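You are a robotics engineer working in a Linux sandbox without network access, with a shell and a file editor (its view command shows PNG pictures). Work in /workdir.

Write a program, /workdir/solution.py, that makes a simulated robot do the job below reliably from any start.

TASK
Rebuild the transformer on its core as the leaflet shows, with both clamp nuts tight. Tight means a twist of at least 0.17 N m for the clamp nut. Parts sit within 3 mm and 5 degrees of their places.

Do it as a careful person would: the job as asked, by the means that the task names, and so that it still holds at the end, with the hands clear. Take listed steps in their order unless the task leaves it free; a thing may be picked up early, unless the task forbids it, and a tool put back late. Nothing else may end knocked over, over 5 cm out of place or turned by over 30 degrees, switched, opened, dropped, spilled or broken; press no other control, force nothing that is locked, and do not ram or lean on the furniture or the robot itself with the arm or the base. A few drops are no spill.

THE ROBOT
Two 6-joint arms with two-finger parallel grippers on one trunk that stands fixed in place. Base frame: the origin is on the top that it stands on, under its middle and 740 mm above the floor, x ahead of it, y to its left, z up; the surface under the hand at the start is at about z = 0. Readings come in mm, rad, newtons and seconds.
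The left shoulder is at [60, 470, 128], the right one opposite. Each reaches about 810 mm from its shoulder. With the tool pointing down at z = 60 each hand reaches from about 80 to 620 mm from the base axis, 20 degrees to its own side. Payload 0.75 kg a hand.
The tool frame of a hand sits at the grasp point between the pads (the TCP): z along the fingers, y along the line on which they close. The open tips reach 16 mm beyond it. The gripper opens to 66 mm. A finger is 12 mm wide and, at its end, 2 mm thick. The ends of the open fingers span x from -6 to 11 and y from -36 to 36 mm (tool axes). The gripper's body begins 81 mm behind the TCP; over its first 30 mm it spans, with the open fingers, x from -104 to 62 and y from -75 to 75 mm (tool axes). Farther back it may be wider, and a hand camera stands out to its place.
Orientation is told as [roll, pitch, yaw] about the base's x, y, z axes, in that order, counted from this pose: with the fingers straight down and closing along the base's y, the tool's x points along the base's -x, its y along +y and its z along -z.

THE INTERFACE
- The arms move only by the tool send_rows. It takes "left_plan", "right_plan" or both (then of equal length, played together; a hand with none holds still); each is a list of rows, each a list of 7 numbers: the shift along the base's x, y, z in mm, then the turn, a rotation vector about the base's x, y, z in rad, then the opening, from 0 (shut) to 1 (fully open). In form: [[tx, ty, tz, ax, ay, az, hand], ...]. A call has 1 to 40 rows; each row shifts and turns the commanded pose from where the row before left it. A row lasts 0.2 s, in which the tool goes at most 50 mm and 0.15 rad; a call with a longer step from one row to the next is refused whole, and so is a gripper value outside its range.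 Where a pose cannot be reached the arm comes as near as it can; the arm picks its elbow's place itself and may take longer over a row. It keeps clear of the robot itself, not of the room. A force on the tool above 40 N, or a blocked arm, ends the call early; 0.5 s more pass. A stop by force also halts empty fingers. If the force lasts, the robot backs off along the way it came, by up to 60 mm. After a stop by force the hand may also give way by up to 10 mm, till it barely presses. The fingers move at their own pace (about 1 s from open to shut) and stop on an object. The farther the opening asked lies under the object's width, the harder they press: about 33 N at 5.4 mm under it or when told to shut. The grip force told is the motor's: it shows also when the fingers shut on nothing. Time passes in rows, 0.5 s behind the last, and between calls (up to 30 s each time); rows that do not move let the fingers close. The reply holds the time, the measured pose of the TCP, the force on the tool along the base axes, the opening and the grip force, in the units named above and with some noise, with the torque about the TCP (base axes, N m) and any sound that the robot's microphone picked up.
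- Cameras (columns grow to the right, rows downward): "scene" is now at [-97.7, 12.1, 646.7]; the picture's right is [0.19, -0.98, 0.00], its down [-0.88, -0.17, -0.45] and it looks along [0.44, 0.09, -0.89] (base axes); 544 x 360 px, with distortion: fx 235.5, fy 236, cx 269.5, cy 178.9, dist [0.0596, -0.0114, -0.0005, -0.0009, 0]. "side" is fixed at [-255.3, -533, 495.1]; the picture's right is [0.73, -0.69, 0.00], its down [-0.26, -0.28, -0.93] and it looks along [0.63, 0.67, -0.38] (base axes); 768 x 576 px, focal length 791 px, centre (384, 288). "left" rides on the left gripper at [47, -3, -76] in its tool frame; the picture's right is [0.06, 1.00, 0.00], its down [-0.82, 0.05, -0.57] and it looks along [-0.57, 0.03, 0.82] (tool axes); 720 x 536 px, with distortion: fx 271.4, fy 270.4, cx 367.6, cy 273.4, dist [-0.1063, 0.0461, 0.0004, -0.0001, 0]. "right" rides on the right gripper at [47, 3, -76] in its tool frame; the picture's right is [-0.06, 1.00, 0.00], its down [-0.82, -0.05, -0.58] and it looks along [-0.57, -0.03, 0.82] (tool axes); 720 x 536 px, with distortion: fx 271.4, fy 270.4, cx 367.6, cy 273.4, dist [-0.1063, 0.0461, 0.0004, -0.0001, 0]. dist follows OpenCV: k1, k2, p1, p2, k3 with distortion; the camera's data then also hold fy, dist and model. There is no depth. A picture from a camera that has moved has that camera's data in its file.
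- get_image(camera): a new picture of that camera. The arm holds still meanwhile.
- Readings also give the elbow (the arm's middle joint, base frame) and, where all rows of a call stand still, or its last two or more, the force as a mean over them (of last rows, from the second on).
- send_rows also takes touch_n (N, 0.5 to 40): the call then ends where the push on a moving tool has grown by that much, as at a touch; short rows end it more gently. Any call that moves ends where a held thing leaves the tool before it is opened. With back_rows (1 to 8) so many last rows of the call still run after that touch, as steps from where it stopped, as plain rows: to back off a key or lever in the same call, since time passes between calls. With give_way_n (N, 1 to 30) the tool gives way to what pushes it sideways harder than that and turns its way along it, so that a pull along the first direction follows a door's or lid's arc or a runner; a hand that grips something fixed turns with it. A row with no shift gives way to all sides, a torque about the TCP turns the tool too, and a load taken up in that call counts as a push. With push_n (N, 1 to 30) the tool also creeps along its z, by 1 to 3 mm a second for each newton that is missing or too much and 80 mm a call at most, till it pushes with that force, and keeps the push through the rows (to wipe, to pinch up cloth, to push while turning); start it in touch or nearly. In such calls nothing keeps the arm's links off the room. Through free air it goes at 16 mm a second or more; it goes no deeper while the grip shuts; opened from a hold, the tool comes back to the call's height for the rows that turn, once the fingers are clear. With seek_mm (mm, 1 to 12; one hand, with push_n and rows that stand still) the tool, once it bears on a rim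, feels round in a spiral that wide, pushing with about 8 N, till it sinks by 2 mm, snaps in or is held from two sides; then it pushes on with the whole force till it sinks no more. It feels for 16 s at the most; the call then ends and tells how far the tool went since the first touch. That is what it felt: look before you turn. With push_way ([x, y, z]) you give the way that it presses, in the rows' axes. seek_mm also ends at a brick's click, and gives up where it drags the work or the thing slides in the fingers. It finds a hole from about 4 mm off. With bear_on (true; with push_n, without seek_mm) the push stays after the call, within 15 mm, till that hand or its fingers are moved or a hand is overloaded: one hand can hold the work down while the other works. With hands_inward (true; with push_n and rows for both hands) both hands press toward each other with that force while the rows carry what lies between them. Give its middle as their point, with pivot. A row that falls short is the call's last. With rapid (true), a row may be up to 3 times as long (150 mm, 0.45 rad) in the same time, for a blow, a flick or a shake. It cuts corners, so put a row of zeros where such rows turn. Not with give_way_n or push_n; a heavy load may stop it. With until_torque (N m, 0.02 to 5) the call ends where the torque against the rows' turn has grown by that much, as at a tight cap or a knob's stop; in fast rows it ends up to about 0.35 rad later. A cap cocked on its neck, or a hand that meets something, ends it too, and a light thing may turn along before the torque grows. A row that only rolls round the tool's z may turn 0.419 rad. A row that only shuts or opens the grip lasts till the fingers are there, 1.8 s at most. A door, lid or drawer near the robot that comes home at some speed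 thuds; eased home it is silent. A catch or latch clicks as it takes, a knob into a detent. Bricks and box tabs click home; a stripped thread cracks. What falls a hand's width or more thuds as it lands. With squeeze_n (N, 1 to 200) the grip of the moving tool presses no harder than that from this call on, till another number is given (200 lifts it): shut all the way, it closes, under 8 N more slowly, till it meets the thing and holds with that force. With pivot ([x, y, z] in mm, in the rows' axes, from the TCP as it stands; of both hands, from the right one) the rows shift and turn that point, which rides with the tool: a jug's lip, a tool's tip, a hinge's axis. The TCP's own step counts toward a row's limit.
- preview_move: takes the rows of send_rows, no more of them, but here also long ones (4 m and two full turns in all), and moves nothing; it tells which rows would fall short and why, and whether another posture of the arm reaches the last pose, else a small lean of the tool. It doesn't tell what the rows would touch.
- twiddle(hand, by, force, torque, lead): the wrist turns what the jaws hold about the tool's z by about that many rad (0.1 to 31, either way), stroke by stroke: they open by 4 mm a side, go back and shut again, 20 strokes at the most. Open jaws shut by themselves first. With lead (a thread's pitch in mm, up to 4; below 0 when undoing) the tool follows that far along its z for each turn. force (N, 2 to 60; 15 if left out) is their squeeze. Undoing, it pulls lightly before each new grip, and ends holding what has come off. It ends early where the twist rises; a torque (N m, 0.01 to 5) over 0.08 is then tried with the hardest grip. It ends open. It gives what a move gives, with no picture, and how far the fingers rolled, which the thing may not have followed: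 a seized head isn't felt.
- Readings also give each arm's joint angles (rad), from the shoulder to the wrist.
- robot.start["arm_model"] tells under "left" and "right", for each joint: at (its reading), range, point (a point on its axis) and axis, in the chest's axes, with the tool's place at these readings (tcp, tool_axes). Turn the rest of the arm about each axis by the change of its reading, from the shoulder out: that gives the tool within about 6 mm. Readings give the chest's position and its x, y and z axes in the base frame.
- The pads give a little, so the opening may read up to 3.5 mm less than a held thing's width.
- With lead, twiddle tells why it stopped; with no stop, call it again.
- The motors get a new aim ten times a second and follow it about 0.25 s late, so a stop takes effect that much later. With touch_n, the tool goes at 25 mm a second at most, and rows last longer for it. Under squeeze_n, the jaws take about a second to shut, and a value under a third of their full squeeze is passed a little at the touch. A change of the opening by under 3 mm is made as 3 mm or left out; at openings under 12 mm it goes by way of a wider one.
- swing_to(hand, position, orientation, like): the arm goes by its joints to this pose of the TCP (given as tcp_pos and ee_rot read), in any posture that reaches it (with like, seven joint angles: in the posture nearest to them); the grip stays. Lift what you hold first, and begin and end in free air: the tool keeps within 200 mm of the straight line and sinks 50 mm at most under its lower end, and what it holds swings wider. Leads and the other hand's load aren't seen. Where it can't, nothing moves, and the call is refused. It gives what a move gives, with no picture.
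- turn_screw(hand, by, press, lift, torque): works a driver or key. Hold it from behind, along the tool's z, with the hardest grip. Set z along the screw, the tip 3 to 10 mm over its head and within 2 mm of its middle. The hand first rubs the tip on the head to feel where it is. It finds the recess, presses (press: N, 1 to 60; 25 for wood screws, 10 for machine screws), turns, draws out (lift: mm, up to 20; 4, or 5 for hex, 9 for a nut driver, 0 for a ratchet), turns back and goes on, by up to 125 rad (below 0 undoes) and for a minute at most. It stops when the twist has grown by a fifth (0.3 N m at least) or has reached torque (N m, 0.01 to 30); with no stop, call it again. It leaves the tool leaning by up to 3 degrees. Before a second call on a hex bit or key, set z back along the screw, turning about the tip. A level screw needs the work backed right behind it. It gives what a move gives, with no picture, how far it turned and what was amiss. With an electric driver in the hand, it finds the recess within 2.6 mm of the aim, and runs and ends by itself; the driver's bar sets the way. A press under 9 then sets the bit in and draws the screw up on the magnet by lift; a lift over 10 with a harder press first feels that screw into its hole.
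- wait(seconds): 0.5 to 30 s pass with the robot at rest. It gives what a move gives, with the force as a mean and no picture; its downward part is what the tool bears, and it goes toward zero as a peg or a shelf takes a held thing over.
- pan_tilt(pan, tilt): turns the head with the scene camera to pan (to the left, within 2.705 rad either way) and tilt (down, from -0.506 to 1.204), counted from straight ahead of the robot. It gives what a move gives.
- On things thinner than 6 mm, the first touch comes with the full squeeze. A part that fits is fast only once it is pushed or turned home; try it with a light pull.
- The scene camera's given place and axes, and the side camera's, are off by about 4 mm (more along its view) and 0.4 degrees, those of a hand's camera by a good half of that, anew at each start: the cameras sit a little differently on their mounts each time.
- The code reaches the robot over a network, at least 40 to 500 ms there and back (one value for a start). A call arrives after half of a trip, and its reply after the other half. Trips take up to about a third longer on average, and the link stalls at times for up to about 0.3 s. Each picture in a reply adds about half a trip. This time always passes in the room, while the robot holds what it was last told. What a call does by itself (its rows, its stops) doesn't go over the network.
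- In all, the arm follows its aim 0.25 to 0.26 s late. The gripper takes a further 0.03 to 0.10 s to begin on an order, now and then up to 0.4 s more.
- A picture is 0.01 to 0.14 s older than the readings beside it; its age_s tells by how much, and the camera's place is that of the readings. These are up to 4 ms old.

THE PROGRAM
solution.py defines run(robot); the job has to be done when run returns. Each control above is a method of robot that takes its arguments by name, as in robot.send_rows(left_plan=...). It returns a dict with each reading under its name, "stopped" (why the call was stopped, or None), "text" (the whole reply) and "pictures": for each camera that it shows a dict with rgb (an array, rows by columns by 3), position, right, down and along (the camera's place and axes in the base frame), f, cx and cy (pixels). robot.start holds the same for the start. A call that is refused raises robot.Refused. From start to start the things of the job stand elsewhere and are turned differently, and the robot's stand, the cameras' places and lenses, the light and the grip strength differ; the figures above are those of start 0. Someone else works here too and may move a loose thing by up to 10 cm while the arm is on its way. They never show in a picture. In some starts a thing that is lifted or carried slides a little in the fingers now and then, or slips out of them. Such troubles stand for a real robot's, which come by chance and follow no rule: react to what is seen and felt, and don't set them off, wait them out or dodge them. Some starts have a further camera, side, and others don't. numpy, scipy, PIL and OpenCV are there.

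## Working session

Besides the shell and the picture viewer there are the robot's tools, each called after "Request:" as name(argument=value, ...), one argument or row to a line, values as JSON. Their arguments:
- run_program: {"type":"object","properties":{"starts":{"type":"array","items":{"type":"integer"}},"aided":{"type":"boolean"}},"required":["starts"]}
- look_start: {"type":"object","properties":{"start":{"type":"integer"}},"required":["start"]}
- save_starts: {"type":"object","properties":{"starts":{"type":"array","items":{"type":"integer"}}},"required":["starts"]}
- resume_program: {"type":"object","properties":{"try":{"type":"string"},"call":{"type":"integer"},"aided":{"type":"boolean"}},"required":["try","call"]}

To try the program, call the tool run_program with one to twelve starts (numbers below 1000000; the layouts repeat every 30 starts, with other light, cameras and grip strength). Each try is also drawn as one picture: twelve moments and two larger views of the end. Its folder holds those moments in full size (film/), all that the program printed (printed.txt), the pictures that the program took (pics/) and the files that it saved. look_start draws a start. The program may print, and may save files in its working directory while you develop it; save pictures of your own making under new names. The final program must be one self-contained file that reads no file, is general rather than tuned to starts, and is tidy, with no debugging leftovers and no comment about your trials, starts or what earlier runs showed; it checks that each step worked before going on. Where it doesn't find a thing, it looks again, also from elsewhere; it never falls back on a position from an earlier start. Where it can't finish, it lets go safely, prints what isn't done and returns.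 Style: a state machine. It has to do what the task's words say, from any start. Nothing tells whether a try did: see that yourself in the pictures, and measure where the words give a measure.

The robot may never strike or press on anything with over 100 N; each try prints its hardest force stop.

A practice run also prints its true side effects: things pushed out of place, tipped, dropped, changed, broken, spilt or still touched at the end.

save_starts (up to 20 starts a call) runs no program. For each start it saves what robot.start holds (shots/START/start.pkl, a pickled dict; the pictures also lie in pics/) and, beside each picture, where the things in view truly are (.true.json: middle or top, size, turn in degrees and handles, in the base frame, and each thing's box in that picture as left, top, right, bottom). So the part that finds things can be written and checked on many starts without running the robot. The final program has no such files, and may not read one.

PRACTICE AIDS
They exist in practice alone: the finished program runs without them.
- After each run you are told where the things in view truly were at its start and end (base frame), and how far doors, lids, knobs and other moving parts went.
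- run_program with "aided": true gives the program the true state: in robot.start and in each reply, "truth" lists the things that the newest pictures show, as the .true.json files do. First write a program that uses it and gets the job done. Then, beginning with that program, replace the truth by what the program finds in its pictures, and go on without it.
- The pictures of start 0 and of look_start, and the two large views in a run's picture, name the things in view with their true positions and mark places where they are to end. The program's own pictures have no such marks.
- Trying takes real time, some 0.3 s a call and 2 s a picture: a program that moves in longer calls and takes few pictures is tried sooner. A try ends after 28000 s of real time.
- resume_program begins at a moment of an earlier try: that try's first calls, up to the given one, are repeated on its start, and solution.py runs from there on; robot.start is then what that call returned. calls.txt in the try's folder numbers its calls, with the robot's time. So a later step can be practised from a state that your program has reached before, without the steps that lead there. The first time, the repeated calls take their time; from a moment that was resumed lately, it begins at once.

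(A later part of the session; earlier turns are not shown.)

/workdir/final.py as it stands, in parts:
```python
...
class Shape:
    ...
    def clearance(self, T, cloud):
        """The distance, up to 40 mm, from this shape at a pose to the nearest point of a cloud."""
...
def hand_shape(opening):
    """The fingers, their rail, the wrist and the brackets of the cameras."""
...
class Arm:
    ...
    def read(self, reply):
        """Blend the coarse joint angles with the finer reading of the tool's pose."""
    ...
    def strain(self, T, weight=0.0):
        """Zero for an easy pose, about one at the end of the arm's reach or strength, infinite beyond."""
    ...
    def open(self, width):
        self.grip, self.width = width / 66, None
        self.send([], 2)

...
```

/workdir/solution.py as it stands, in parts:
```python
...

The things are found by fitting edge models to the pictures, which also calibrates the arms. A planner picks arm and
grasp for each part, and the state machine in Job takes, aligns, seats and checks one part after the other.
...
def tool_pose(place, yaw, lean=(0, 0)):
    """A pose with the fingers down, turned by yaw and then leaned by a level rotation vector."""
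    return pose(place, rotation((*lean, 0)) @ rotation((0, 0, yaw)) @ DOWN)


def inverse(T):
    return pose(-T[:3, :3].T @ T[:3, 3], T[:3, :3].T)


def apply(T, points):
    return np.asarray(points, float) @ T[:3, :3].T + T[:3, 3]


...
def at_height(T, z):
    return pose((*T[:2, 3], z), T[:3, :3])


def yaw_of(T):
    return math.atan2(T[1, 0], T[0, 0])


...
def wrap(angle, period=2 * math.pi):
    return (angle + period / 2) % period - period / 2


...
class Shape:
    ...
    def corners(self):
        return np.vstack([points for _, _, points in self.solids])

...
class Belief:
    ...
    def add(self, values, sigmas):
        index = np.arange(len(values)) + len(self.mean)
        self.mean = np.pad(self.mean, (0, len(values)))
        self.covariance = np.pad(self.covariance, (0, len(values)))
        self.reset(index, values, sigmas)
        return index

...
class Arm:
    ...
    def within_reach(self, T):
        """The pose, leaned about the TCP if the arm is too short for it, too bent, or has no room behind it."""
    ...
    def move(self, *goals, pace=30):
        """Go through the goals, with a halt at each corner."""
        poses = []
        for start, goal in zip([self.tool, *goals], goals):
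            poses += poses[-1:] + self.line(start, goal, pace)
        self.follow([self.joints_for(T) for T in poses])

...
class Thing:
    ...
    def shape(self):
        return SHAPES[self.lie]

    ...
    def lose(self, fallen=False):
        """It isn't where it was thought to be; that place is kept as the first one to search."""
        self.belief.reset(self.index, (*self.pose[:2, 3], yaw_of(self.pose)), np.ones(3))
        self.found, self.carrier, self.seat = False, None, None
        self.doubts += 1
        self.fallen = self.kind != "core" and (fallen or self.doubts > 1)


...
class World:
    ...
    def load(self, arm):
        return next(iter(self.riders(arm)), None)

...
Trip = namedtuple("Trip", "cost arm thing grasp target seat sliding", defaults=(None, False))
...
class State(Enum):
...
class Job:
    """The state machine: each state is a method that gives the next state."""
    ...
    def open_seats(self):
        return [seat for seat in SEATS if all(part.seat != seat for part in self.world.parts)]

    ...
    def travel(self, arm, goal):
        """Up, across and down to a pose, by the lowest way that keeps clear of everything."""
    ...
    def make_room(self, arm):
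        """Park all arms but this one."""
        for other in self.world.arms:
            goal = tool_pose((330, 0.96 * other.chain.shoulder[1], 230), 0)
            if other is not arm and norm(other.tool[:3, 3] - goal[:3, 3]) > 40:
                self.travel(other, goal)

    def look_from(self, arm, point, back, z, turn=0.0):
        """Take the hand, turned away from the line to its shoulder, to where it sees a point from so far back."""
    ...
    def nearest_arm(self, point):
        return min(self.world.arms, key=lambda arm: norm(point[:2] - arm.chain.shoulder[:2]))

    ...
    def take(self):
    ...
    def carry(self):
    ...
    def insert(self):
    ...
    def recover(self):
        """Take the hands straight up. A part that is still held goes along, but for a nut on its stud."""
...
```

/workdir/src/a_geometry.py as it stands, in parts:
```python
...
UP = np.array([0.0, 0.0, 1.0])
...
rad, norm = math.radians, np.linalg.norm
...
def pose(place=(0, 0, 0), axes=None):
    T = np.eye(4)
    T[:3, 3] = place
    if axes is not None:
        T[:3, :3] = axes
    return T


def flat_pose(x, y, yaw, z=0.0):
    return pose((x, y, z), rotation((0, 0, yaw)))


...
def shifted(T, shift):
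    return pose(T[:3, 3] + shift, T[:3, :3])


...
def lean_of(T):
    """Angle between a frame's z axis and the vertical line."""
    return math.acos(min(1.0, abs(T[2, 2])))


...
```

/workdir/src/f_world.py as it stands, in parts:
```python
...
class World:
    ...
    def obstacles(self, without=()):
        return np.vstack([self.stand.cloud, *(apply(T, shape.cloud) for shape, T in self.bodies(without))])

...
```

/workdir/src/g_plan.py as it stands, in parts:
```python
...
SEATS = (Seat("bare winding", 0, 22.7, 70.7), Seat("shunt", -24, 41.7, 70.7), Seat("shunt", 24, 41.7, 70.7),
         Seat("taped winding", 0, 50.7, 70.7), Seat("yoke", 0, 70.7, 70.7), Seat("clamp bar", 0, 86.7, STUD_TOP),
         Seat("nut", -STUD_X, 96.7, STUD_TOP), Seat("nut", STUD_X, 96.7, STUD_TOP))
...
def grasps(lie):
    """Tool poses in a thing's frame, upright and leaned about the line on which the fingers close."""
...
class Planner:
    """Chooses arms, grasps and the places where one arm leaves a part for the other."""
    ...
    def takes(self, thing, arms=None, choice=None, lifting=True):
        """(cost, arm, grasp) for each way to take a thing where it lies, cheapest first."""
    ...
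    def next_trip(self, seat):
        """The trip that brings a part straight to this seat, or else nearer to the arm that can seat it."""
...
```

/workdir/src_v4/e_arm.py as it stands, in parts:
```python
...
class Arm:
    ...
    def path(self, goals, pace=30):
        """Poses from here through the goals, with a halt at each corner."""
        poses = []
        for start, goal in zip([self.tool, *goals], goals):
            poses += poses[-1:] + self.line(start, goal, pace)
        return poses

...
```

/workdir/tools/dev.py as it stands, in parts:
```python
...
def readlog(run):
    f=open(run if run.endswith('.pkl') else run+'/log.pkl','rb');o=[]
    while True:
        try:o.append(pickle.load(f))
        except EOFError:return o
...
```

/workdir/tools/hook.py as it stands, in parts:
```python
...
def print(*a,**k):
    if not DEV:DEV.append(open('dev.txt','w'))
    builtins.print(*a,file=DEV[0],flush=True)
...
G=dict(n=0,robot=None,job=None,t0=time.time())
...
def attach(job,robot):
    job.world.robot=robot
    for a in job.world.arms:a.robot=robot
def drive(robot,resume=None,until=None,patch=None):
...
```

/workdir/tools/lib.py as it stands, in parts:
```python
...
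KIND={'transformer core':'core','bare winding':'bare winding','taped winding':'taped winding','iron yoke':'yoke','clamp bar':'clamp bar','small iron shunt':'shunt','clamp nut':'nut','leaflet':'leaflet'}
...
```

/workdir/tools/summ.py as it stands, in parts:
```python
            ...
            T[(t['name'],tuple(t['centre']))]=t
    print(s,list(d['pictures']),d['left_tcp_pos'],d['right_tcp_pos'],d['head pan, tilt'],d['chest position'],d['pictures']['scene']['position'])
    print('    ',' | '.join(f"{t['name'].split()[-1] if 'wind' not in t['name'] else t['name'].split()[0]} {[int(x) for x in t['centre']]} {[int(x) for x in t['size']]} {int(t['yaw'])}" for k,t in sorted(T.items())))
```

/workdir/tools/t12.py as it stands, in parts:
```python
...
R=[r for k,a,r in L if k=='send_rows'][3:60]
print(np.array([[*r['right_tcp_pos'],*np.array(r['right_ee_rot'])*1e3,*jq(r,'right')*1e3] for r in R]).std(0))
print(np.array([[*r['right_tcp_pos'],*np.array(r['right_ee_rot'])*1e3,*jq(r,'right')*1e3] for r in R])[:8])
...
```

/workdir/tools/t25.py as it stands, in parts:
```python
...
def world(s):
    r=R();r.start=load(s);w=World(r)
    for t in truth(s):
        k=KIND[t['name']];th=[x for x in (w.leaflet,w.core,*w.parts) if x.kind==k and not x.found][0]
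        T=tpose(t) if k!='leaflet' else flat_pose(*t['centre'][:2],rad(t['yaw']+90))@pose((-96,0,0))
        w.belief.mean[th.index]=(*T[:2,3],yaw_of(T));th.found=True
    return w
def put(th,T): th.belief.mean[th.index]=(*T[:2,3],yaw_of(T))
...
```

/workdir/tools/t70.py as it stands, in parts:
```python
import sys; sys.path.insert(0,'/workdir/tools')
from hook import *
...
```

Request:
run_program(
  starts=[64,65,66,67,68,69,70,71,72,73,74,75],
)

```text
start 64: the program ran to its end; ended at 1093 s after 702 calls; force stops 0; side effects: none; picture: runs/046_start64/film.png
truly, at the start (base frame, mm): transformer core middle [119.0, 184.0, 53.0], turned 154.0 degrees; bare winding middle [332.0, 239.0, 10.0], turned -144.0 degrees; taped winding middle [243.0, -172.0, 10.0], turned -27.0 degrees; iron yoke middle [142.0, 14.0, 8.0], turned -112.0 degrees; clamp bar middle [379.0, 58.0, 5.0], turned -99.0 degrees; small iron shunt middle [56.0, -87.0, 5.0], turned 60.0 degrees; small iron shunt middle [304.0, -73.0, 5.0], turned -122.0 degrees; clamp nut middle [404.0, 206.0, 7.0], turned 82.0 degrees; clamp nut middle [389.0, -207.0, 7.0], turned -54.0 degrees; leaflet middle [538.0, 57.0, 133.0], turned -90.0 degrees
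truly, at the end (base frame, mm): transformer core middle [116.0, 158.0, 53.0], turned 157.0 degrees; bare winding middle [117.0, 159.0, 33.0], turned 157.0 degrees; taped winding middle [116.0, 159.0, 61.0], turned 157.0 degrees; iron yoke middle [117.0, 158.0, 79.0], turned -23.0 degrees; clamp bar middle [116.0, 158.0, 92.0], turned -23.0 degrees; small iron shunt middle [94.0, 168.0, 47.0], turned -23.0 degrees; small iron shunt middle [138.0, 149.0, 47.0], turned 157.0 degrees; clamp nut middle [178.0, 132.0, 104.0], turned 71.0 degrees; clamp nut middle [53.0, 185.0, 104.0], turned 159.0 degrees
TAKE: the yoke isn't where it was
Done: all parts are seated and both nuts are tight.

start 65: the program ran to its end; ended at 1126 s after 745 calls; force stops 0; side effects: none; picture: runs/046_start65/film.png
truly, at the start (base frame, mm): transformer core middle [391.0, 15.0, 53.0], turned 81.0 degrees; bare winding middle [419.0, 222.0, 10.0], turned 86.0 degrees; taped winding middle [202.0, -103.0, 10.0], turned -105.0 degrees; iron yoke middle [290.0, 232.0, 8.0], turned 137.0 degrees; clamp bar middle [523.0, 203.0, 5.0], turned 93.0 degrees; small iron shunt middle [284.0, -103.0, 5.0], turned 82.0 degrees; small iron shunt middle [358.0, -303.0, 5.0], turned 152.0 degrees; clamp nut middle [223.0, 62.0, 7.0], turned -82.0 degrees; clamp nut middle [419.0, -242.0, 7.0], turned -168.0 degrees; leaflet middle [605.0, -137.0, 133.0], turned -87.0 degrees
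truly, at the end (base frame, mm): transformer core middle [363.0, 40.0, 53.0], turned 88.0 degrees; bare winding middle [363.0, 40.0, 33.0], turned 89.0 degrees; taped winding middle [364.0, 41.0, 61.0], turned 88.0 degrees; iron yoke middle [363.0, 41.0, 79.0], turned 88.0 degrees; clamp bar middle [364.0, 40.0, 92.0], turned 89.0 degrees; small iron shunt middle [364.0, 64.0, 47.0], turned -91.0 degrees; small iron shunt middle [363.0, 17.0, 47.0], turned -92.0 degrees; clamp nut middle [365.0, 108.0, 104.0], turned 151.0 degrees; clamp nut middle [361.0, -27.0, 104.0], turned -161.0 degrees; leaflet middle [605.0, -137.0, 133.0], turned -87.0 degrees
CARRY: the part slipped out of the fingers
the nut rests on the rim
Done: all parts are seated and both nuts are tight.

start 66: the program ran to its end; ended at 1119 s after 746 calls; force stops 0; side effects: none; picture: runs/046_start66/film.png
truly, at the start (base frame, mm): transformer core middle [214.0, 305.0, 53.0], turned -61.0 degrees; bare winding middle [94.0, 158.0, 10.0], turned 177.0 degrees; taped winding middle [340.0, -61.0, 10.0], turned 146.0 degrees; iron yoke middle [222.0, -42.0, 8.0], turned 14.0 degrees; clamp bar middle [321.0, -232.0, 5.0], turned -31.0 degrees; small iron shunt middle [185.0, -247.0, 5.0], turned -179.0 degrees; small iron shunt middle [110.0, -26.0, 5.0], turned -118.0 degrees; clamp nut middle [71.0, -116.0, 7.0], turned 129.0 degrees; clamp nut middle [326.0, 99.0, 7.0], turned -65.0 degrees; leaflet middle [516.0, 81.0, 133.0], turned -90.0 degrees
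truly, at the end (base frame, mm): transformer core middle [333.0, 262.0, 53.0], turned -79.0 degrees; bare winding middle [332.0, 262.0, 33.0], turned 102.0 degrees; taped winding middle [334.0, 262.0, 61.0], turned 101.0 degrees; iron yoke middle [334.0, 262.0, 79.0], turned -80.0 degrees; clamp bar middle [332.0, 261.0, 92.0], turned 101.0 degrees; small iron shunt middle [338.0, 238.0, 47.0], turned 101.0 degrees; small iron shunt middle [329.0, 285.0, 47.0], turned -79.0 degrees; clamp nut middle [320.0, 329.0, 104.0], turned 57.0 degrees; clamp nut middle [346.0, 195.0, 104.0], turned -85.0 degrees; leaflet middle [516.0, 81.0, 133.0], turned -90.0 degrees
Done: all parts are seated and both nuts are tight.

start 67: the program ran to its end; ended at 1103 s after 730 calls; force stops 0; side effects: none; picture: runs/046_start67/film.png
truly, at the start (base frame, mm): transformer core middle [388.0, 51.0, 53.0], turned 91.0 degrees; bare winding middle [347.0, 229.0, 10.0], turned 132.0 degrees; taped winding middle [496.0, 103.0, 10.0], turned -167.0 degrees; iron yoke middle [374.0, -107.0, 8.0], turned 101.0 degrees; clamp bar middle [166.0, -40.0, 5.0], turned 76.0 degrees; small iron shunt middle [421.0, -209.0, 5.0], turned -159.0 degrees; small iron shunt middle [276.0, 108.0, 5.0], turned 148.0 degrees; clamp nut middle [497.0, -5.0, 7.0], turned 108.0 degrees; clamp nut middle [430.0, -86.0, 7.0], turned 107.0 degrees; leaflet middle [664.0, 44.0, 133.0], turned -90.0 degrees
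truly, at the end (base frame, mm): transformer core middle [352.0, 50.0, 53.0], turned 82.0 degrees; bare winding middle [352.0, 51.0, 33.0], turned 82.0 degrees; taped winding middle [352.0, 50.0, 61.0], turned 82.0 degrees; iron yoke middle [352.0, 50.0, 79.0], turned 82.0 degrees; clamp bar middle [352.0, 50.0, 92.0], turned 82.0 degrees; small iron shunt middle [357.0, 73.0, 47.0], turned 82.0 degrees; small iron shunt middle [349.0, 26.0, 47.0], turned 82.0 degrees; clamp nut middle [362.0, 117.0, 104.0], turned -26.0 degrees; clamp nut middle [343.0, -17.0, 104.0], turned 65.0 degrees
the nut rests on the rim
Done: all parts are seated and both nuts are tight.

start 68: the program ran to its end; ended at 1155 s after 711 calls; force stops 0; side effects: none; picture: runs/046_start68/film.png
truly, at the start (base frame, mm): transformer core middle [360.0, 44.0, 53.0], turned -93.0 degrees; bare winding middle [376.0, 274.0, 10.0], turned 159.0 degrees; taped winding middle [216.0, -112.0, 10.0], turned -54.0 degrees; iron yoke middle [254.0, 190.0, 8.0], turned -26.0 degrees; clamp bar middle [477.0, 46.0, 5.0], turned -89.0 degrees; small iron shunt middle [274.0, 97.0, 5.0], turned 153.0 degrees; small iron shunt middle [309.0, -76.0, 5.0], turned 81.0 degrees; clamp nut middle [364.0, -88.0, 7.0], turned 2.0 degrees; clamp nut middle [475.0, -121.0, 7.0], turned 12.0 degrees; leaflet middle [632.0, 119.0, 133.0], turned -85.0 degrees
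truly, at the end (base frame, mm): transformer core middle [357.0, 42.0, 53.0], turned -94.0 degrees; bare winding middle [358.0, 42.0, 33.0], turned 86.0 degrees; taped winding middle [357.0, 42.0, 61.0], turned 86.0 degrees; iron yoke middle [357.0, 42.0, 79.0], turned -94.0 degrees; clamp bar middle [358.0, 41.0, 92.0], turned -94.0 degrees; small iron shunt middle [356.0, 17.0, 47.0], turned 86.0 degrees; small iron shunt middle [358.0, 65.0, 47.0], turned -94.0 degrees; clamp nut middle [362.0, 110.0, 104.0], turned -137.0 degrees; clamp nut middle [352.0, -26.0, 104.0], turned 21.0 degrees
CARRY: the part slipped out of the fingers
Done: all parts are seated and both nuts are tight.

start 69: the program ran to its end; ended at 1278 s after 739 calls; force stops 0; side effects: none; picture: runs/046_start69/film.png
truly, at the start (base frame, mm): transformer core middle [450.0, 55.0, 53.0], turned -116.0 degrees; bare winding middle [116.0, 131.0, 10.0], turned 14.0 degrees; taped winding middle [324.0, -133.0, 10.0], turned 59.0 degrees; iron yoke middle [305.0, -18.0, 8.0], turned -106.0 degrees; clamp bar middle [140.0, -95.0, 5.0], turned 9.0 degrees; small iron shunt middle [180.0, 26.0, 5.0], turned -15.0 degrees; small iron shunt middle [470.0, -170.0, 5.0], turned -7.0 degrees; clamp nut middle [319.0, 189.0, 7.0], turned -44.0 degrees; clamp nut middle [400.0, -95.0, 7.0], turned -34.0 degrees; leaflet middle [649.0, 88.0, 133.0], turned -92.0 degrees
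truly, at the end (base frame, mm): transformer core middle [392.0, 108.0, 53.0], turned -128.0 degrees; bare winding middle [393.0, 108.0, 33.0], turned 52.0 degrees; taped winding middle [392.0, 108.0, 61.0], turned -128.0 degrees; iron yoke middle [393.0, 108.0, 79.0], turned -129.0 degrees; clamp bar middle [391.0, 108.0, 92.0], turned -128.0 degrees; small iron shunt middle [377.0, 88.0, 47.0], turned -128.0 degrees; small iron shunt middle [407.0, 127.0, 47.0], turned 52.0 degrees; clamp nut middle [351.0, 54.0, 104.0], turned -106.0 degrees; clamp nut middle [434.0, 162.0, 104.0], turned -157.0 degrees
TAKE: the bare winding isn't where it was
Done: all parts are seated and both nuts are tight.

start 70: the program ran to its end; ended at 1230 s after 692 calls; force stops 0; side effects: none; picture: runs/046_start70/film.png
truly, at the start (base frame, mm): transformer core middle [294.0, 84.0, 53.0], turned 37.0 degrees; bare winding middle [223.0, 236.0, 10.0], turned -6.0 degrees; taped winding middle [295.0, -91.0, 10.0], turned 11.0 degrees; iron yoke middle [46.0, 186.0, 8.0], turned -180.0 degrees; clamp bar middle [111.0, -29.0, 5.0], turned -105.0 degrees; small iron shunt middle [330.0, -166.0, 5.0], turned -40.0 degrees; small iron shunt middle [362.0, -235.0, 5.0], turned -124.0 degrees; clamp nut middle [99.0, 104.0, 7.0], turned 61.0 degrees; clamp nut middle [217.0, -130.0, 7.0], turned -150.0 degrees; leaflet middle [564.0, 74.0, 133.0], turned -87.0 degrees
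truly, at the end (base frame, mm): transformer core middle [290.0, 89.0, 53.0], turned 37.0 degrees; bare winding middle [289.0, 89.0, 33.0], turned -143.0 degrees; taped winding middle [290.0, 88.0, 61.0], turned 37.0 degrees; iron yoke middle [290.0, 88.0, 79.0], turned -143.0 degrees; clamp bar middle [290.0, 89.0, 92.0], turned -143.0 degrees; small iron shunt middle [308.0, 103.0, 47.0], turned -143.0 degrees; small iron shunt middle [270.0, 74.0, 47.0], turned -143.0 degrees; clamp nut middle [236.0, 48.0, 104.0], turned 69.0 degrees; clamp nut middle [344.0, 130.0, 104.0], turned 166.0 degrees
Done: all parts are seated and both nuts are tight.

start 71: the program ran to its end; ended at 992 s after 637 calls; force stops 0; side effects: none; picture: runs/046_start71/film.png
truly, at the start (base frame, mm): transformer core middle [199.0, 36.0, 53.0], turned 120.0 degrees; bare winding middle [382.0, 316.0, 10.0], turned 123.0 degrees; taped winding middle [326.0, -166.0, 10.0], turned -19.0 degrees; iron yoke middle [159.0, 230.0, 8.0], turned -133.0 degrees; clamp bar middle [332.0, -13.0, 5.0], turned 80.0 degrees; small iron shunt middle [242.0, -148.0, 5.0], turned -71.0 degrees; small iron shunt middle [357.0, 113.0, 5.0], turned -179.0 degrees; clamp nut middle [397.0, -53.0, 7.0], turned -139.0 degrees; clamp nut middle [433.0, -239.0, 7.0], turned -33.0 degrees; leaflet middle [614.0, 60.0, 133.0], turned -92.0 degrees
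truly, at the end (base frame, mm): transformer core middle [199.0, 35.0, 53.0], turned 119.0 degrees; bare winding middle [198.0, 35.0, 33.0], turned 119.0 degrees; taped winding middle [199.0, 36.0, 61.0], turned 119.0 degrees; iron yoke middle [199.0, 36.0, 79.0], turned -61.0 degrees; clamp bar middle [199.0, 36.0, 92.0], turned 119.0 degrees; small iron shunt middle [188.0, 57.0, 47.0], turned -62.0 degrees; small iron shunt middle [210.0, 14.0, 47.0], turned 119.0 degrees; clamp nut middle [166.0, 95.0, 104.0], turned 165.0 degrees; clamp nut middle [232.0, -24.0, 104.0], turned -29.0 degrees
Done: all parts are seated and both nuts are tight.

start 72: the program ran to its end; ended at 555 s after 290 calls; force stops 0; side effects: none; picture: runs/046_start72/film.png
truly, at the start (base frame, mm): transformer core middle [417.0, 37.0, 53.0], turned -81.0 degrees; bare winding middle [275.0, 84.0, 10.0], turned 51.0 degrees; taped winding middle [433.0, -151.0, 10.0], turned 69.0 degrees; iron yoke middle [255.0, -21.0, 8.0], turned 28.0 degrees; clamp bar middle [427.0, 293.0, 5.0], turned -27.0 degrees; small iron shunt middle [468.0, -219.0, 5.0], turned 104.0 degrees; small iron shunt middle [316.0, -128.0, 5.0], turned 39.0 degrees; clamp nut middle [512.0, 131.0, 7.0], turned -25.0 degrees; clamp nut middle [533.0, -59.0, 7.0], turned 160.0 degrees; leaflet middle [670.0, 44.0, 133.0], turned -91.0 degrees
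truly, at the end (base frame, mm): transformer core middle [371.0, 106.0, 53.0], turned -103.0 degrees; bare winding middle [371.0, 106.0, 33.0], turned -103.0 degrees; taped winding middle [434.0, -151.0, 10.0], turned 69.0 degrees; iron yoke middle [255.0, -21.0, 8.0], turned 28.0 degrees; clamp bar middle [427.0, 293.0, 5.0], turned -27.0 degrees; small iron shunt middle [435.0, -148.0, 15.0], turned 131.0 degrees; small iron shunt middle [366.0, 83.0, 47.0], turned 77.0 degrees; clamp nut middle [512.0, 131.0, 7.0], turned -25.0 degrees; clamp nut middle [533.0, -59.0, 7.0], turned 160.0 degrees
CARRY: the part slipped out of the fingers
CARRY: the part slipped out of the fingers
SET_DOWN: the part slipped out of the fingers
IDENTIFY: the shunt can't be made out
IDENTIFY: the shunt can't be made out
Not done: the shunt isn't fitted; the taped winding isn't fitted; the yoke isn't fitted; the clamp bar isn't fitted; the nut isn't fitted; the nut isn't fitted

start 73: the program ran to its end; ended at 972 s after 669 calls; force stops 0; side effects: none; picture: runs/046_start73/film.png
truly, at the start (base frame, mm): transformer core middle [221.0, 193.0, 53.0], turned -72.0 degrees; bare winding middle [439.0, 321.0, 10.0], turned 165.0 degrees; taped winding middle [440.0, -257.0, 10.0], turned 153.0 degrees; iron yoke middle [213.0, -113.0, 8.0], turned 140.0 degrees; clamp bar middle [365.0, 4.0, 5.0], turned 131.0 degrees; small iron shunt middle [325.0, -234.0, 5.0], turned 141.0 degrees; small iron shunt middle [231.0, 27.0, 5.0], turned 35.0 degrees; clamp nut middle [332.0, 123.0, 7.0], turned -144.0 degrees; clamp nut middle [412.0, -128.0, 7.0], turned -34.0 degrees; leaflet middle [663.0, -31.0, 133.0], turned -88.0 degrees
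truly, at the end (base frame, mm): transformer core middle [244.0, 176.0, 53.0], turned -72.0 degrees; bare winding middle [244.0, 176.0, 33.0], turned 108.0 degrees; taped winding middle [244.0, 177.0, 61.0], turned -72.0 degrees; iron yoke middle [244.0, 177.0, 79.0], turned -72.0 degrees; clamp bar middle [243.0, 177.0, 92.0], turned 108.0 degrees; small iron shunt middle [236.0, 198.0, 47.0], turned -72.0 degrees; small iron shunt middle [251.0, 153.0, 47.0], turned 108.0 degrees; clamp nut middle [265.0, 112.0, 104.0], turned -71.0 degrees; clamp nut middle [223.0, 241.0, 104.0], turned -142.0 degrees
Done: all parts are seated and both nuts are tight.

start 74: the program ran to its end; ended at 1052 s after 698 calls; force stops 0; side effects: none; picture: runs/046_start74/film.png
truly, at the start (base frame, mm): transformer core middle [341.0, 29.0, 53.0], turned -67.0 degrees; bare winding middle [360.0, 208.0, 10.0], turned 98.0 degrees; taped winding middle [354.0, -216.0, 10.0], turned 165.0 degrees; iron yoke middle [95.0, 216.0, 8.0], turned 81.0 degrees; clamp bar middle [115.0, 48.0, 5.0], turned -108.0 degrees; small iron shunt middle [255.0, -217.0, 5.0], turned 149.0 degrees; small iron shunt middle [214.0, 81.0, 5.0], turned -41.0 degrees; clamp nut middle [284.0, -138.0, 7.0], turned -126.0 degrees; clamp nut middle [209.0, -52.0, 7.0], turned 126.0 degrees; leaflet middle [574.0, 167.0, 133.0], turned -92.0 degrees
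truly, at the end (base frame, mm): transformer core middle [341.0, 30.0, 53.0], turned -67.0 degrees; bare winding middle [341.0, 29.0, 33.0], turned 113.0 degrees; taped winding middle [341.0, 29.0, 61.0], turned 113.0 degrees; iron yoke middle [340.0, 29.0, 79.0], turned 114.0 degrees; clamp bar middle [341.0, 29.0, 92.0], turned -67.0 degrees; small iron shunt middle [331.0, 51.0, 47.0], turned -67.0 degrees; small iron shunt middle [350.0, 7.0, 47.0], turned -67.0 degrees; clamp nut middle [367.0, -33.0, 104.0], turned -140.0 degrees; clamp nut middle [314.0, 92.0, 104.0], turned 25.0 degrees; leaflet middle [574.0, 167.0, 133.0], turned -92.0 degrees
Done: all parts are seated and both nuts are tight.

start 75: the program ran to its end; ended at 271 s after 140 calls; force stops 0; side effects: none; picture: runs/046_start75/film.png
truly, at the start (base frame, mm): transformer core middle [156.0, -99.0, 53.0], turned 21.0 degrees; bare winding middle [342.0, 270.0, 10.0], turned 80.0 degrees; taped winding middle [470.0, -73.0, 10.0], turned -89.0 degrees; iron yoke middle [181.0, 145.0, 8.0], turned -160.0 degrees; clamp bar middle [406.0, 149.0, 5.0], turned 20.0 degrees; small iron shunt middle [315.0, -250.0, 5.0], turned 22.0 degrees; small iron shunt middle [273.0, 132.0, 5.0], turned 93.0 degrees; clamp nut middle [357.0, -44.0, 7.0], turned -123.0 degrees; clamp nut middle [409.0, 9.0, 7.0], turned -177.0 degrees; leaflet middle [656.0, 163.0, 133.0], turned -92.0 degrees
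truly, at the end (base frame, mm): transformer core middle [156.0, -99.0, 53.0], turned 21.0 degrees; bare winding middle [155.0, -99.0, 33.0], turned 21.0 degrees; taped winding middle [470.0, -73.0, 10.0], turned -89.0 degrees; iron yoke middle [181.0, 145.0, 8.0], turned -160.0 degrees; clamp bar middle [406.0, 149.0, 5.0], turned 20.0 degrees; small iron shunt middle [133.0, -107.0, 47.0], turned 20.0 degrees; small iron shunt middle [77.0, -47.0, 5.0], turned 2.0 degrees; clamp nut middle [357.0, -44.0, 7.0], turned -123.0 degrees; clamp nut middle [409.0, 9.0, 7.0], turned -177.0 degrees
TAKE: the shunt isn't where it was
Not done: the shunt isn't fitted; the taped winding isn't fitted; the yoke isn't fitted; the clamp bar isn't fitted; the nut isn't fitted; the nut isn't fitted
```

View /workdir/runs/046_start72/film.png

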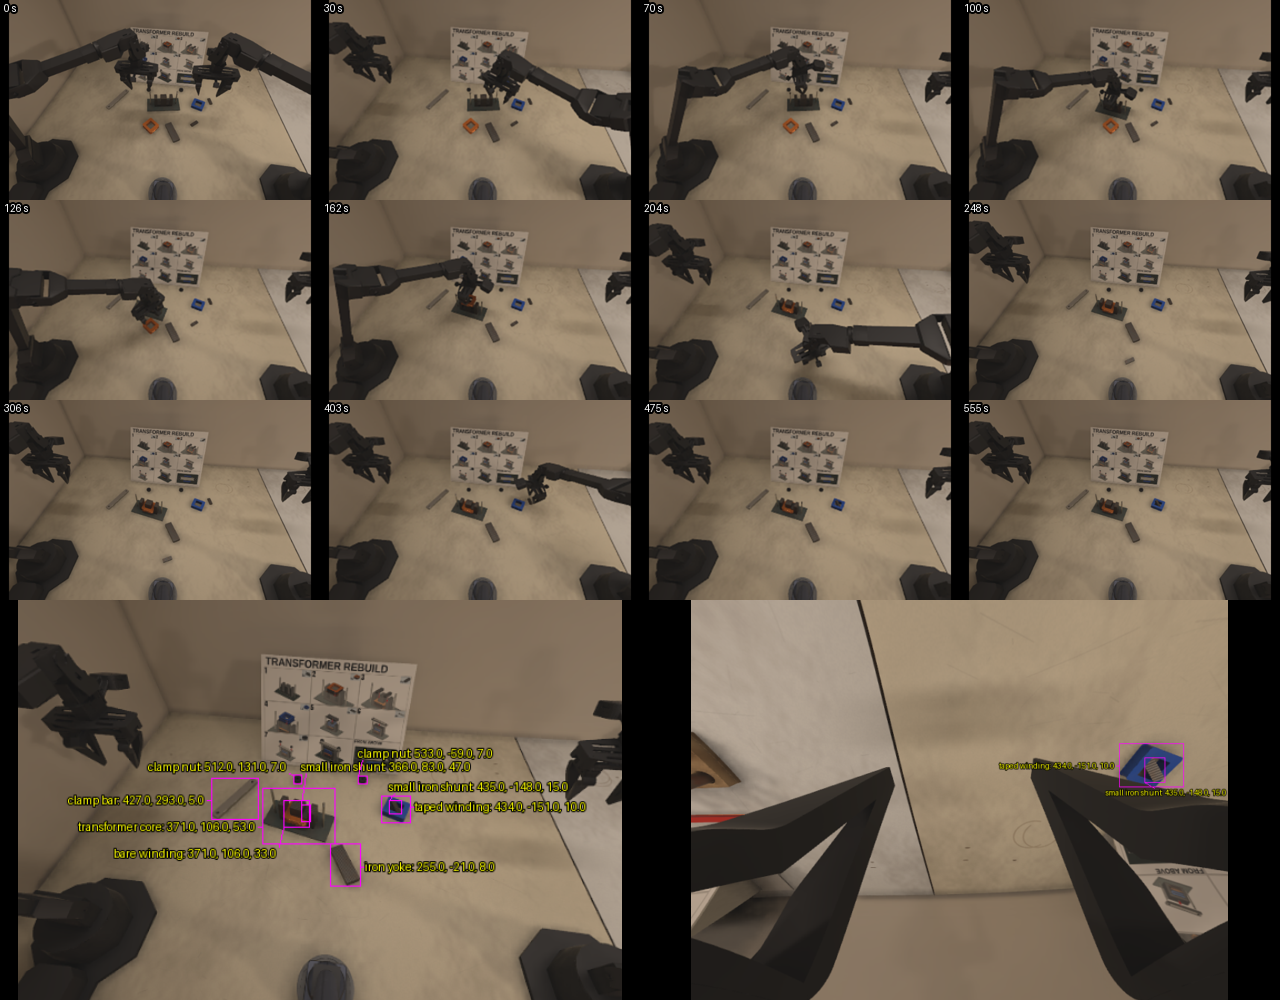

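View /workdir/runs/046_start75/film.png

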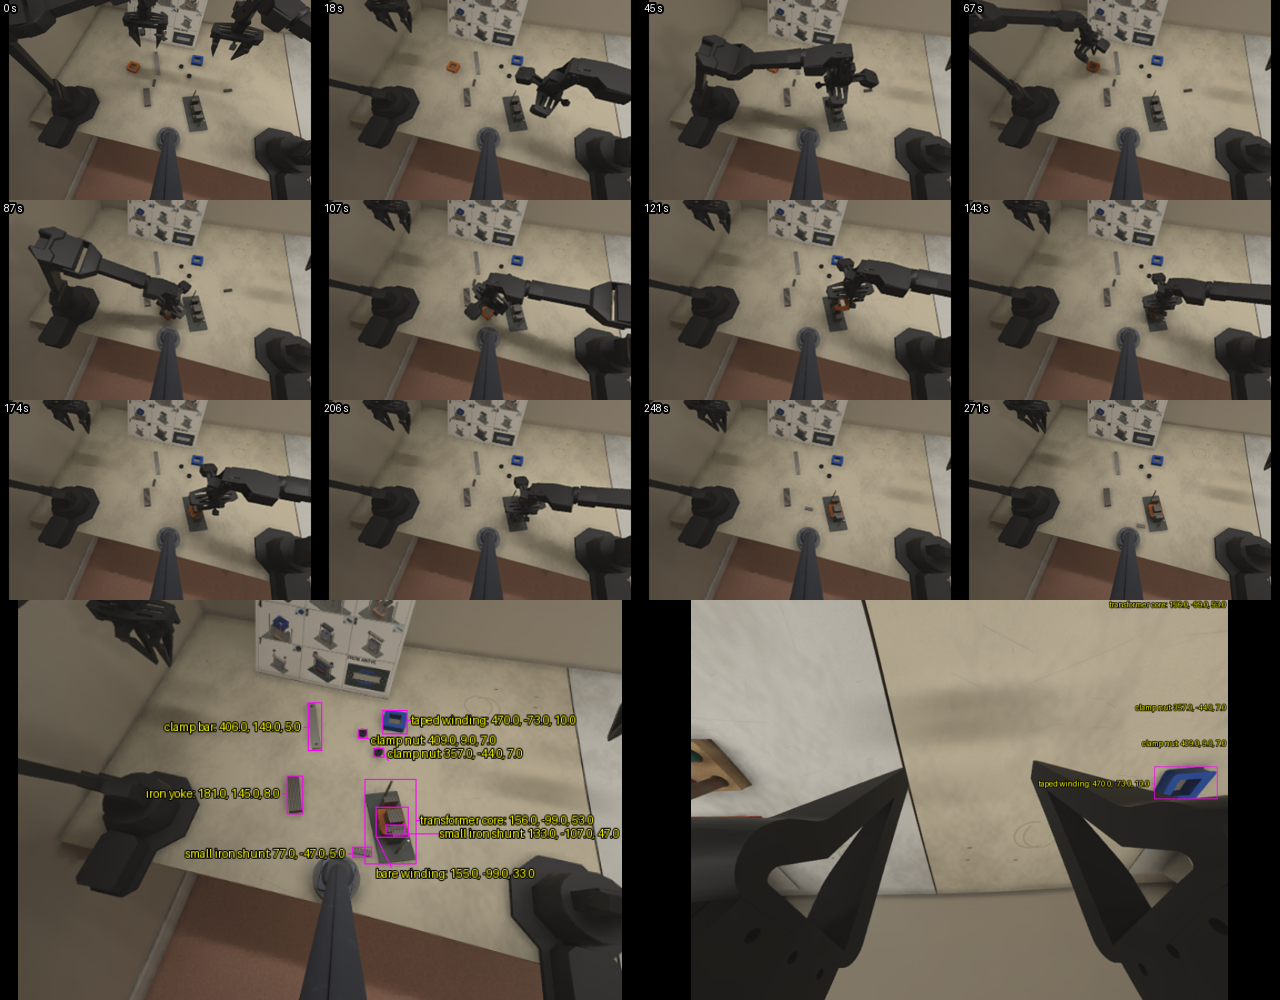

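```bash
cd /workdir; ls runs/046_start72/pics | grep png | tail -42 | tr '\n' ' '; echo; ls runs/046_start75/pics | grep png | tail -22 | tr '\n' ' '; echo; cat tools/mont.py; cat tools/t25.py | head -50
```

```text
141_right.png 153_left.png 155_left.png 168_scene.png 170_right.png 173_right.png 175_right.png 179_left.png 181_left.png 196_scene.png 198_right.png 200_right.png 203_right.png 206_left.png 208_left.png 218_left.png 220_left.png 226_left.png 252_left.png 255_right.png 258_right.png 268_scene.png 270_right.png 272_right.png 274_right.png 280_scene.png 282_right.png 284_right.png 286_right.png 292_scene.png 294_right.png 297_left.png 299_left.png 303_right.png 306_left.png 309_right.png 312_left.png 315_right.png 319_left.png 322_right.png 325_left.png 328_right.png 
026_left.png 029_left.png 032_left.png 041_left.png 056_right.png 058_right.png 066_right.png 068_right.png 073_right.png 089_right.png 092_right.png 094_right.png 108_right.png 110_right.png 117_right.png 136_right.png 140_left.png 142_left.png 149_left.png 161_right.png 163_right.png 169_scene.png 
import cv2,numpy as np
def mont(ims,out='/tmp/m.png',cols=3,width=1500):
    w=width//cols;ims=[cv2.resize(i,None,fx=w/i.shape[1],fy=w/i.shape[1],interpolation=cv2.INTER_AREA if i.shape[1]>w else cv2.INTER_CUBIC) for i in ims]
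    h=max(i.shape[0] for i in ims);ims=[np.pad(i,((0,h-i.shape[0]),(0,w+1-i.shape[1]),(0,0)))[:,:w] for i in ims]
    while len(ims)%cols:ims.append(ims[0]*0)
    cv2.imwrite(out,np.vstack([np.hstack(ims[i:i+cols]) for i in range(0,len(ims),cols)]))
from lib import *
import time
np.set_printoptions(suppress=True,linewidth=200,precision=2)
class R: pass
World.sight_fingers=lambda *a:None
def world(s):
    r=R();r.start=load(s);w=World(r)
    for t in truth(s):
        k=KIND[t['name']];th=[x for x in (w.leaflet,w.core,*w.parts) if x.kind==k and not x.found][0]
        T=tpose(t) if k!='leaflet' else flat_pose(*t['centre'][:2],rad(t['yaw']+90))@pose((-96,0,0))
        w.belief.mean[th.index]=(*T[:2,3],yaw_of(T));th.found=True
    return w
def put(th,T): th.belief.mean[th.index]=(*T[:2,3],yaw_of(T))
if __name__=='__main__':
  for s in map(int,sys.argv[1:]) if sys.argv[1:] else range(30):
    w=world(s);P=Planner(w);o=[];t0=time.time()
    d=lambda t:'%s%s%s'%(t.arm.side[0].upper(),'' if lean_of(t.grasp.pose)<.01 else '/%d'%round(np.degrees(lean_of(t.grasp.pose))),'w' if abs(t.grasp.pose[:2,3]).max()>13 else '')
    while P.misfit(w.core,[w.core.pose])[0]>MOST_MISFIT:
        t=P.slide_trip(w.core)
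        if not t:o.append('NO CORE TRIP');break
        o.append('[%s %s %s %.1f]'%(t.thing.kind,d(t),(difference(t.target,t.thing.pose)*[1,1,1,1,1,57])[[0,1,5]].round().astype(int),t.cost));put(t.thing,t.target)
    for seat in SEATS:
        for k in range(3):
            t=P.next_trip(seat)
            if not t:o.append('NONE '+seat.kind);break
            if t.seat:
                t.thing.carrier=w.core;t.thing.seat=seat;t.thing.riding=flat_pose(seat.x,0,0,seat.z);o.append('%s%s %.1f |'%(seat.kind[:2],d(t),t.cost));break
            o.append('(%s%s>%d,%d)'%('SLIDE '*t.sliding,d(t),*t.target[:2,3]));put(t.thing,t.target)
    print(s,'%.0fs'%(time.time()-t0),' '.join(o))
```

```bash
cd /workdir && cp -r src src_v6 && cat > tools/t71.py <<'E'
from t25 import *
w=world(15);P=Planner(w)
bw=w.parts[0];bw.carrier=w.core;bw.seat=SEATS[0];bw.riding=flat_pose(0,0,0,22.7)
s1,s2=[p for p in w.parts if p.kind=='shunt']
s1.carrier=w.core;s1.seat=SEATS[1];s1.riding=flat_pose(-24,0,0,41.7)
put(s2,flat_pose(77,-47,rad(2)))
print(P.takes(s2),P.next_trip(SEATS[2]))
for name,wo in (('all',[s2]),('no core',[s2,w.core,bw,s1])):
    cloud=w.obstacles(wo)
    for arm in w.arms:
        print(name,arm.side,[(round(np.degrees(lean_of(g.pose))),g.width,round(min(hand_shape(g.opening).clearance(shifted(s2.pose@g.pose,z*UP),cloud) for z in(0,35,70,110)),1),round(arm.strain(s2.pose@g.pose),1)) for g in grasps('shunt')[:14]])
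E
cd tools && python t71.py; cd ..; cat > tools/t72.py <<'E'
from lib import *
import os
for d in sorted(glob.glob('/workdir/runs/0[34]*')):
    if not os.path.exists(d+'/dev.txt') or 'slipped' not in open(d+'/dev.txt').read():continue
    L=[x for x in readlog(d) if x[0]!='note'];core=None
    for n,(k,kw,r) in enumerate(L):
        for t in r.get('truth') or []:
            if 'core' in t['name']:core=np.array(t['centre'][:2])
        if k=='send_rows' and 'left the tool' in (r['stopped'] or ''):
            h=[a for a in kw if a.endswith('plan')][0][:-5];p=np.array(r[h+'_tcp_pos']);p0=np.array(L[n-1][2][h+'_tcp_pos'])
            print(d[-12:],n,'at',p.round(),'from',p0.round(),'to core',None if core is None else round(norm(p[:2]-core)))
E
cd tools && python t72.py
```

```text
[] None
all left [(0, 40, np.float64(-4.7), np.float64(0.0)), (0, 40, np.float64(-7.7), np.float64(0.0)), (0, 14, np.float64(-8.9), inf), (0, 14, np.float64(-6.7), np.float64(0.0)), (12, 40, np.float64(-4.8), np.float64(0.0)), (12, 40, np.float64(-9.7), np.float64(0.0)), (12, 40, np.float64(-10.2), np.float64(0.0)), (12, 40, np.float64(-5.4), np.float64(0.0)), (12, 14, np.float64(-11.2), inf), (12, 14, np.float64(-7.8), inf), (12, 14, np.float64(-3.2), np.float64(0.1)), (12, 14, np.float64(-10.0), np.float64(0.0)), (24, 40, np.float64(-8.0), np.float64(0.0)), (24, 40, np.float64(-16.8), np.float64(0.0))]
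all right [(0, 40, np.float64(-4.7), np.float64(0.0)), (0, 40, np.float64(-7.7), np.float64(0.0)), (0, 14, np.float64(-8.9), np.float64(0.0)), (0, 14, np.float64(-6.7), inf), (12, 40, np.float64(-4.8), np.float64(0.0)), (12, 40, np.float64(-9.7), np.float64(0.0)), (12, 40, np.float64(-10.2), np.float64(0.0)), (12, 40, np.float64(-5.4), np.float64(0.0)), (12, 14, np.float64(-11.2), np.float64(0.0)), (12, 14, np.float64(-7.8), np.float64(0.0)), (12, 14, np.float64(-3.2), inf), (12, 14, np.float64(-10.0), inf), (24, 40, np.float64(-8.0), np.float64(0.0)), (24, 40, np.float64(-16.8), np.float64(0.0))]
no core left [(0, 40, np.float64(-4.7), np.float64(0.0)), (0, 40, np.float64(-7.7), np.float64(0.0)), (0, 14, np.float64(-8.9), inf), (0, 14, np.float64(-6.7), np.float64(0.0)), (12, 40, np.float64(8.9), np.float64(0.0)), (12, 40, np.float64(-9.7), np.float64(0.0)), (12, 40, np.float64(-10.2), np.float64(0.0)), (12, 40, np.float64(2.8), np.float64(0.0)), (12, 14, np.float64(-11.2), inf), (12, 14, np.float64(-1.1), inf), (12, 14, np.float64(-0.5), np.float64(0.1)), (12, 14, np.float64(-10.0), np.float64(0.0)), (24, 40, np.float64(17.4), np.float64(0.0)), (24, 40, np.float64(-16.8), np.float64(0.0))]
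no core right [(0, 40, np.float64(-4.7), np.float64(0.0)), (0, 40, np.float64(-7.7), np.float64(0.0)), (0, 14, np.float64(-8.9), np.float64(0.0)), (0, 14, np.float64(-6.7), inf), (12, 40, np.float64(8.9), np.float64(0.0)), (12, 40, np.float64(-9.7), np.float64(0.0)), (12, 40, np.float64(-10.2), np.float64(0.0)), (12, 40, np.float64(2.8), np.float64(0.0)), (12, 14, np.float64(-11.2), np.float64(0.0)), (12, 14, np.float64(-1.1), np.float64(0.0)), (12, 14, np.float64(-0.5), inf), (12, 14, np.float64(-10.0), inf), (24, 40, np.float64(17.4), np.float64(0.0)), (24, 40, np.float64(-16.8), np.float64(0.0))]
/033_start19 32 at [267. 275.  73.] from [267. 290.  23.] to core 195
/033_start19 218 at [403. -18.  68.] from [460. -31.  26.] to core 228
/033_start22 202 at [152. 213. 147.] from [153. 212.  22.] to core 236
s/033_start6 241 at [129.  31. 141.] from [130.  29.  26.] to core 303
/039_start21 173 at [314.  31. 120.] from [318.  38. 118.] to core 53
s/041_start5 148 at [ 317. -158.   69.] from [ 356. -299.   20.] to core 203
s/041_start5 505 at [220.  60. 113.] from [221.  61.  21.] to core 148
/042_start43 315 at [332. 125. 150.] from [332. 124.  21.] to core 104
/042_start43 538 at [231.  -3. 156.] from [230.  -1.  19.] to core 180
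/042_start45 30 at [332. 234.  64.] from [345. 269.  22.] to core 377
s/042_start5 93 at [ 355. -299.  141.] from [ 357. -299.   19.] to core 333
s/042_start5 231 at [176. -18.  78.] from [151. -20.  23.] to core 204
/042_start50 61 at [304.   6. 163.] from [333.   1.  19.] to core 111
/045_start45 86 at [ 201. -144.  117.] from [ 315. -253.   20.] to core 64
/045_start45 138 at [ 263. -203.  110.] from [ 261. -202.   19.] to core 149
```

```bash
cd /workdir && cat > tools/t73.py <<'E'
"""Data collection: drops parts over the core and over loose parts, and saves views of where they landed."""
import sys; sys.path.insert(0,'/workdir/tools')
from hook import *
import hook,builtins
REST={'shunt':(4.5,7),'nut':(7,12),'yoke':(8,16),'clamp bar':(5,12),'bare winding':(9.5,),'taped winding':(9.5,)}
S=dict(n=0,bad=False,done=set())
def drop(job,arm,part,host,rng):
    w=job.world;size=abs(host.shape.corners()[:,:2]).max(0)*(0.8 if host is w.core else 0.6)
    xy=apply(host.pose,(*(rng.uniform(-1,1,2)*size),0))
    z=118 if host is w.core else rng.choice([45,90])
    T=flat_pose(*xy[:2],yaw_of(part.pose),z)@inverse(part.riding)
    job.travel(arm,arm.within_reach(T));arm.open(66)
    place=part.pose[:3,3].copy();part.lose(fallen=True);arm.move(at_height(arm.tool,190))
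    attach(job,None);saved=pickle.dumps(job);attach(job,G['robot'])
    a=job.nearest_arm(place);shots=[];truth={}
    for back,zz,turn in((60,150,-2.3),(60,150,-1.2),(60,150,0),(0,170,0),(60,150,1.2),(60,150,2.3)):
        try:job.look_from(a,place,back,zz,turn)
        except Trouble as t:hook.print('look',t);continue
        r=G['robot'].get_image(camera=a.side);shots.append((a.side,{k:v for k,v in a.reply.items() if k!='pictures'},r['pictures'][a.side],r['truth']))
    job.make_room(None);r=G['robot'].get_image(camera='scene')
    T=[t for s in shots for t in s[3]]+r['truth']
    known=[p.pose[:3,3] for p in w.parts if p.found and p.kind==part.kind]
    T=[t for t in T if KIND[t['name']]==part.kind and all(norm(k[:2]-t['centre'][:2])>6 for k in known)]
    t=min(T,key=lambda t:norm(place[:2]-t['centre'][:2])) if T else None
    bad=t is None or min(abs(t['centre'][2]-z) for z in REST[part.kind])>1.1 or abs(wrap(t['tilt'],90))>(12 if part.kind=='nut' else 3)
    S['n']+=1;pickle.dump(dict(job=saved,index=w.parts.index(part),place=place,shots=shots,scene=r['pictures']['scene'],truth=t,host=host.kind,bad=bad),open('drop%d.pkl'%S['n'],'wb'))
    builtins.print('DROP',part.kind,'on',host.kind,'bad' if bad else 'ok',t and (t['centre'][2],t['tilt']))
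    return bad
def run(robot):
    rng=np.random.default_rng(int(abs(robot.start['left_tcp_pos'][0]*1000+robot.start['right_tcp_pos'][1]*77)))
    first=rng.choice([0,1,1,2,3,4,5,6]);carry=Job.carry
    def c(job):
        arm,part,seat=job.trip.arm,job.trip.thing,job.trip.seat
        if SEATS.index(seat)>=first and (seat not in S['done'] or rng.random()<0.5):
            S['done'].add(seat);S['bad']=drop(job,arm,part,job.world.core,rng)
            return State.SURVEY
        return carry(job)
    Job.carry=c;lib.print=hook.print
    job=drive(robot,until=lambda j:S['bad'] or len(j.open_seats())<2,patch=quick)
    w=job.world;used=set()
    for part in rng.permutation(np.array([p for p in w.parts if p.found and not p.carrier],object)):
        hosts=[h for h in w.parts if h.found and not h.carrier and h is not part and h not in used and h.kind!='nut']
        if part in used or not hosts or not part.found:continue
        takes=job.planner.takes(part)
        hosts=[(h,t) for h in hosts for t in takes[:6] if t[1].strain(tool_pose((*h.pose[:2,3],90),0))<2]
        if not hosts:continue
        h,(cost,arm,grasp)=hosts[rng.integers(len(hosts))];used|={h,part}
        try:
            job.trip=Trip(0,arm,part,grasp,part.pose);part.inspected=True
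            job.take();drop(job,arm,part,h,rng)
        except Trouble as t:hook.print('loose',t);job.recover()
E
cp tools/t73.py solution.py; python - <<'E'
import json,glob
print(json.load(open(sorted(glob.glob('/workdir/shots/0/**/*.true.json',recursive=True))[0]))[:1] if 0 else open(sorted(glob.glob('/workdir/shots/0/**/*scene*.true.json',recursive=True))[0]).read()[:420].replace('\n','').replace('  ',''))
E
```

```text
{"time_s": 0.0, "things": [{"name": "transformer core", "centre": [378.0, 6.0, 53.0], "size": [176.0, 84.0, 106.0], "yaw": -99.0, "tilt": 0, "foot_top_z": [0.0, 106.0], "box": [271, 112, 329, 158]}, {"name": "bare winding", "centre": [185.0, 239.0, 10.0], "size": [62.0, 58.0, 19.0], "yaw": -40.0, "tilt": 0, "foot_top_z": [0.0, 19.0], "box": [202, 165, 229, 191]}, {"name": "taped winding", "centre": [203.0, 6.0, 10.0]
```

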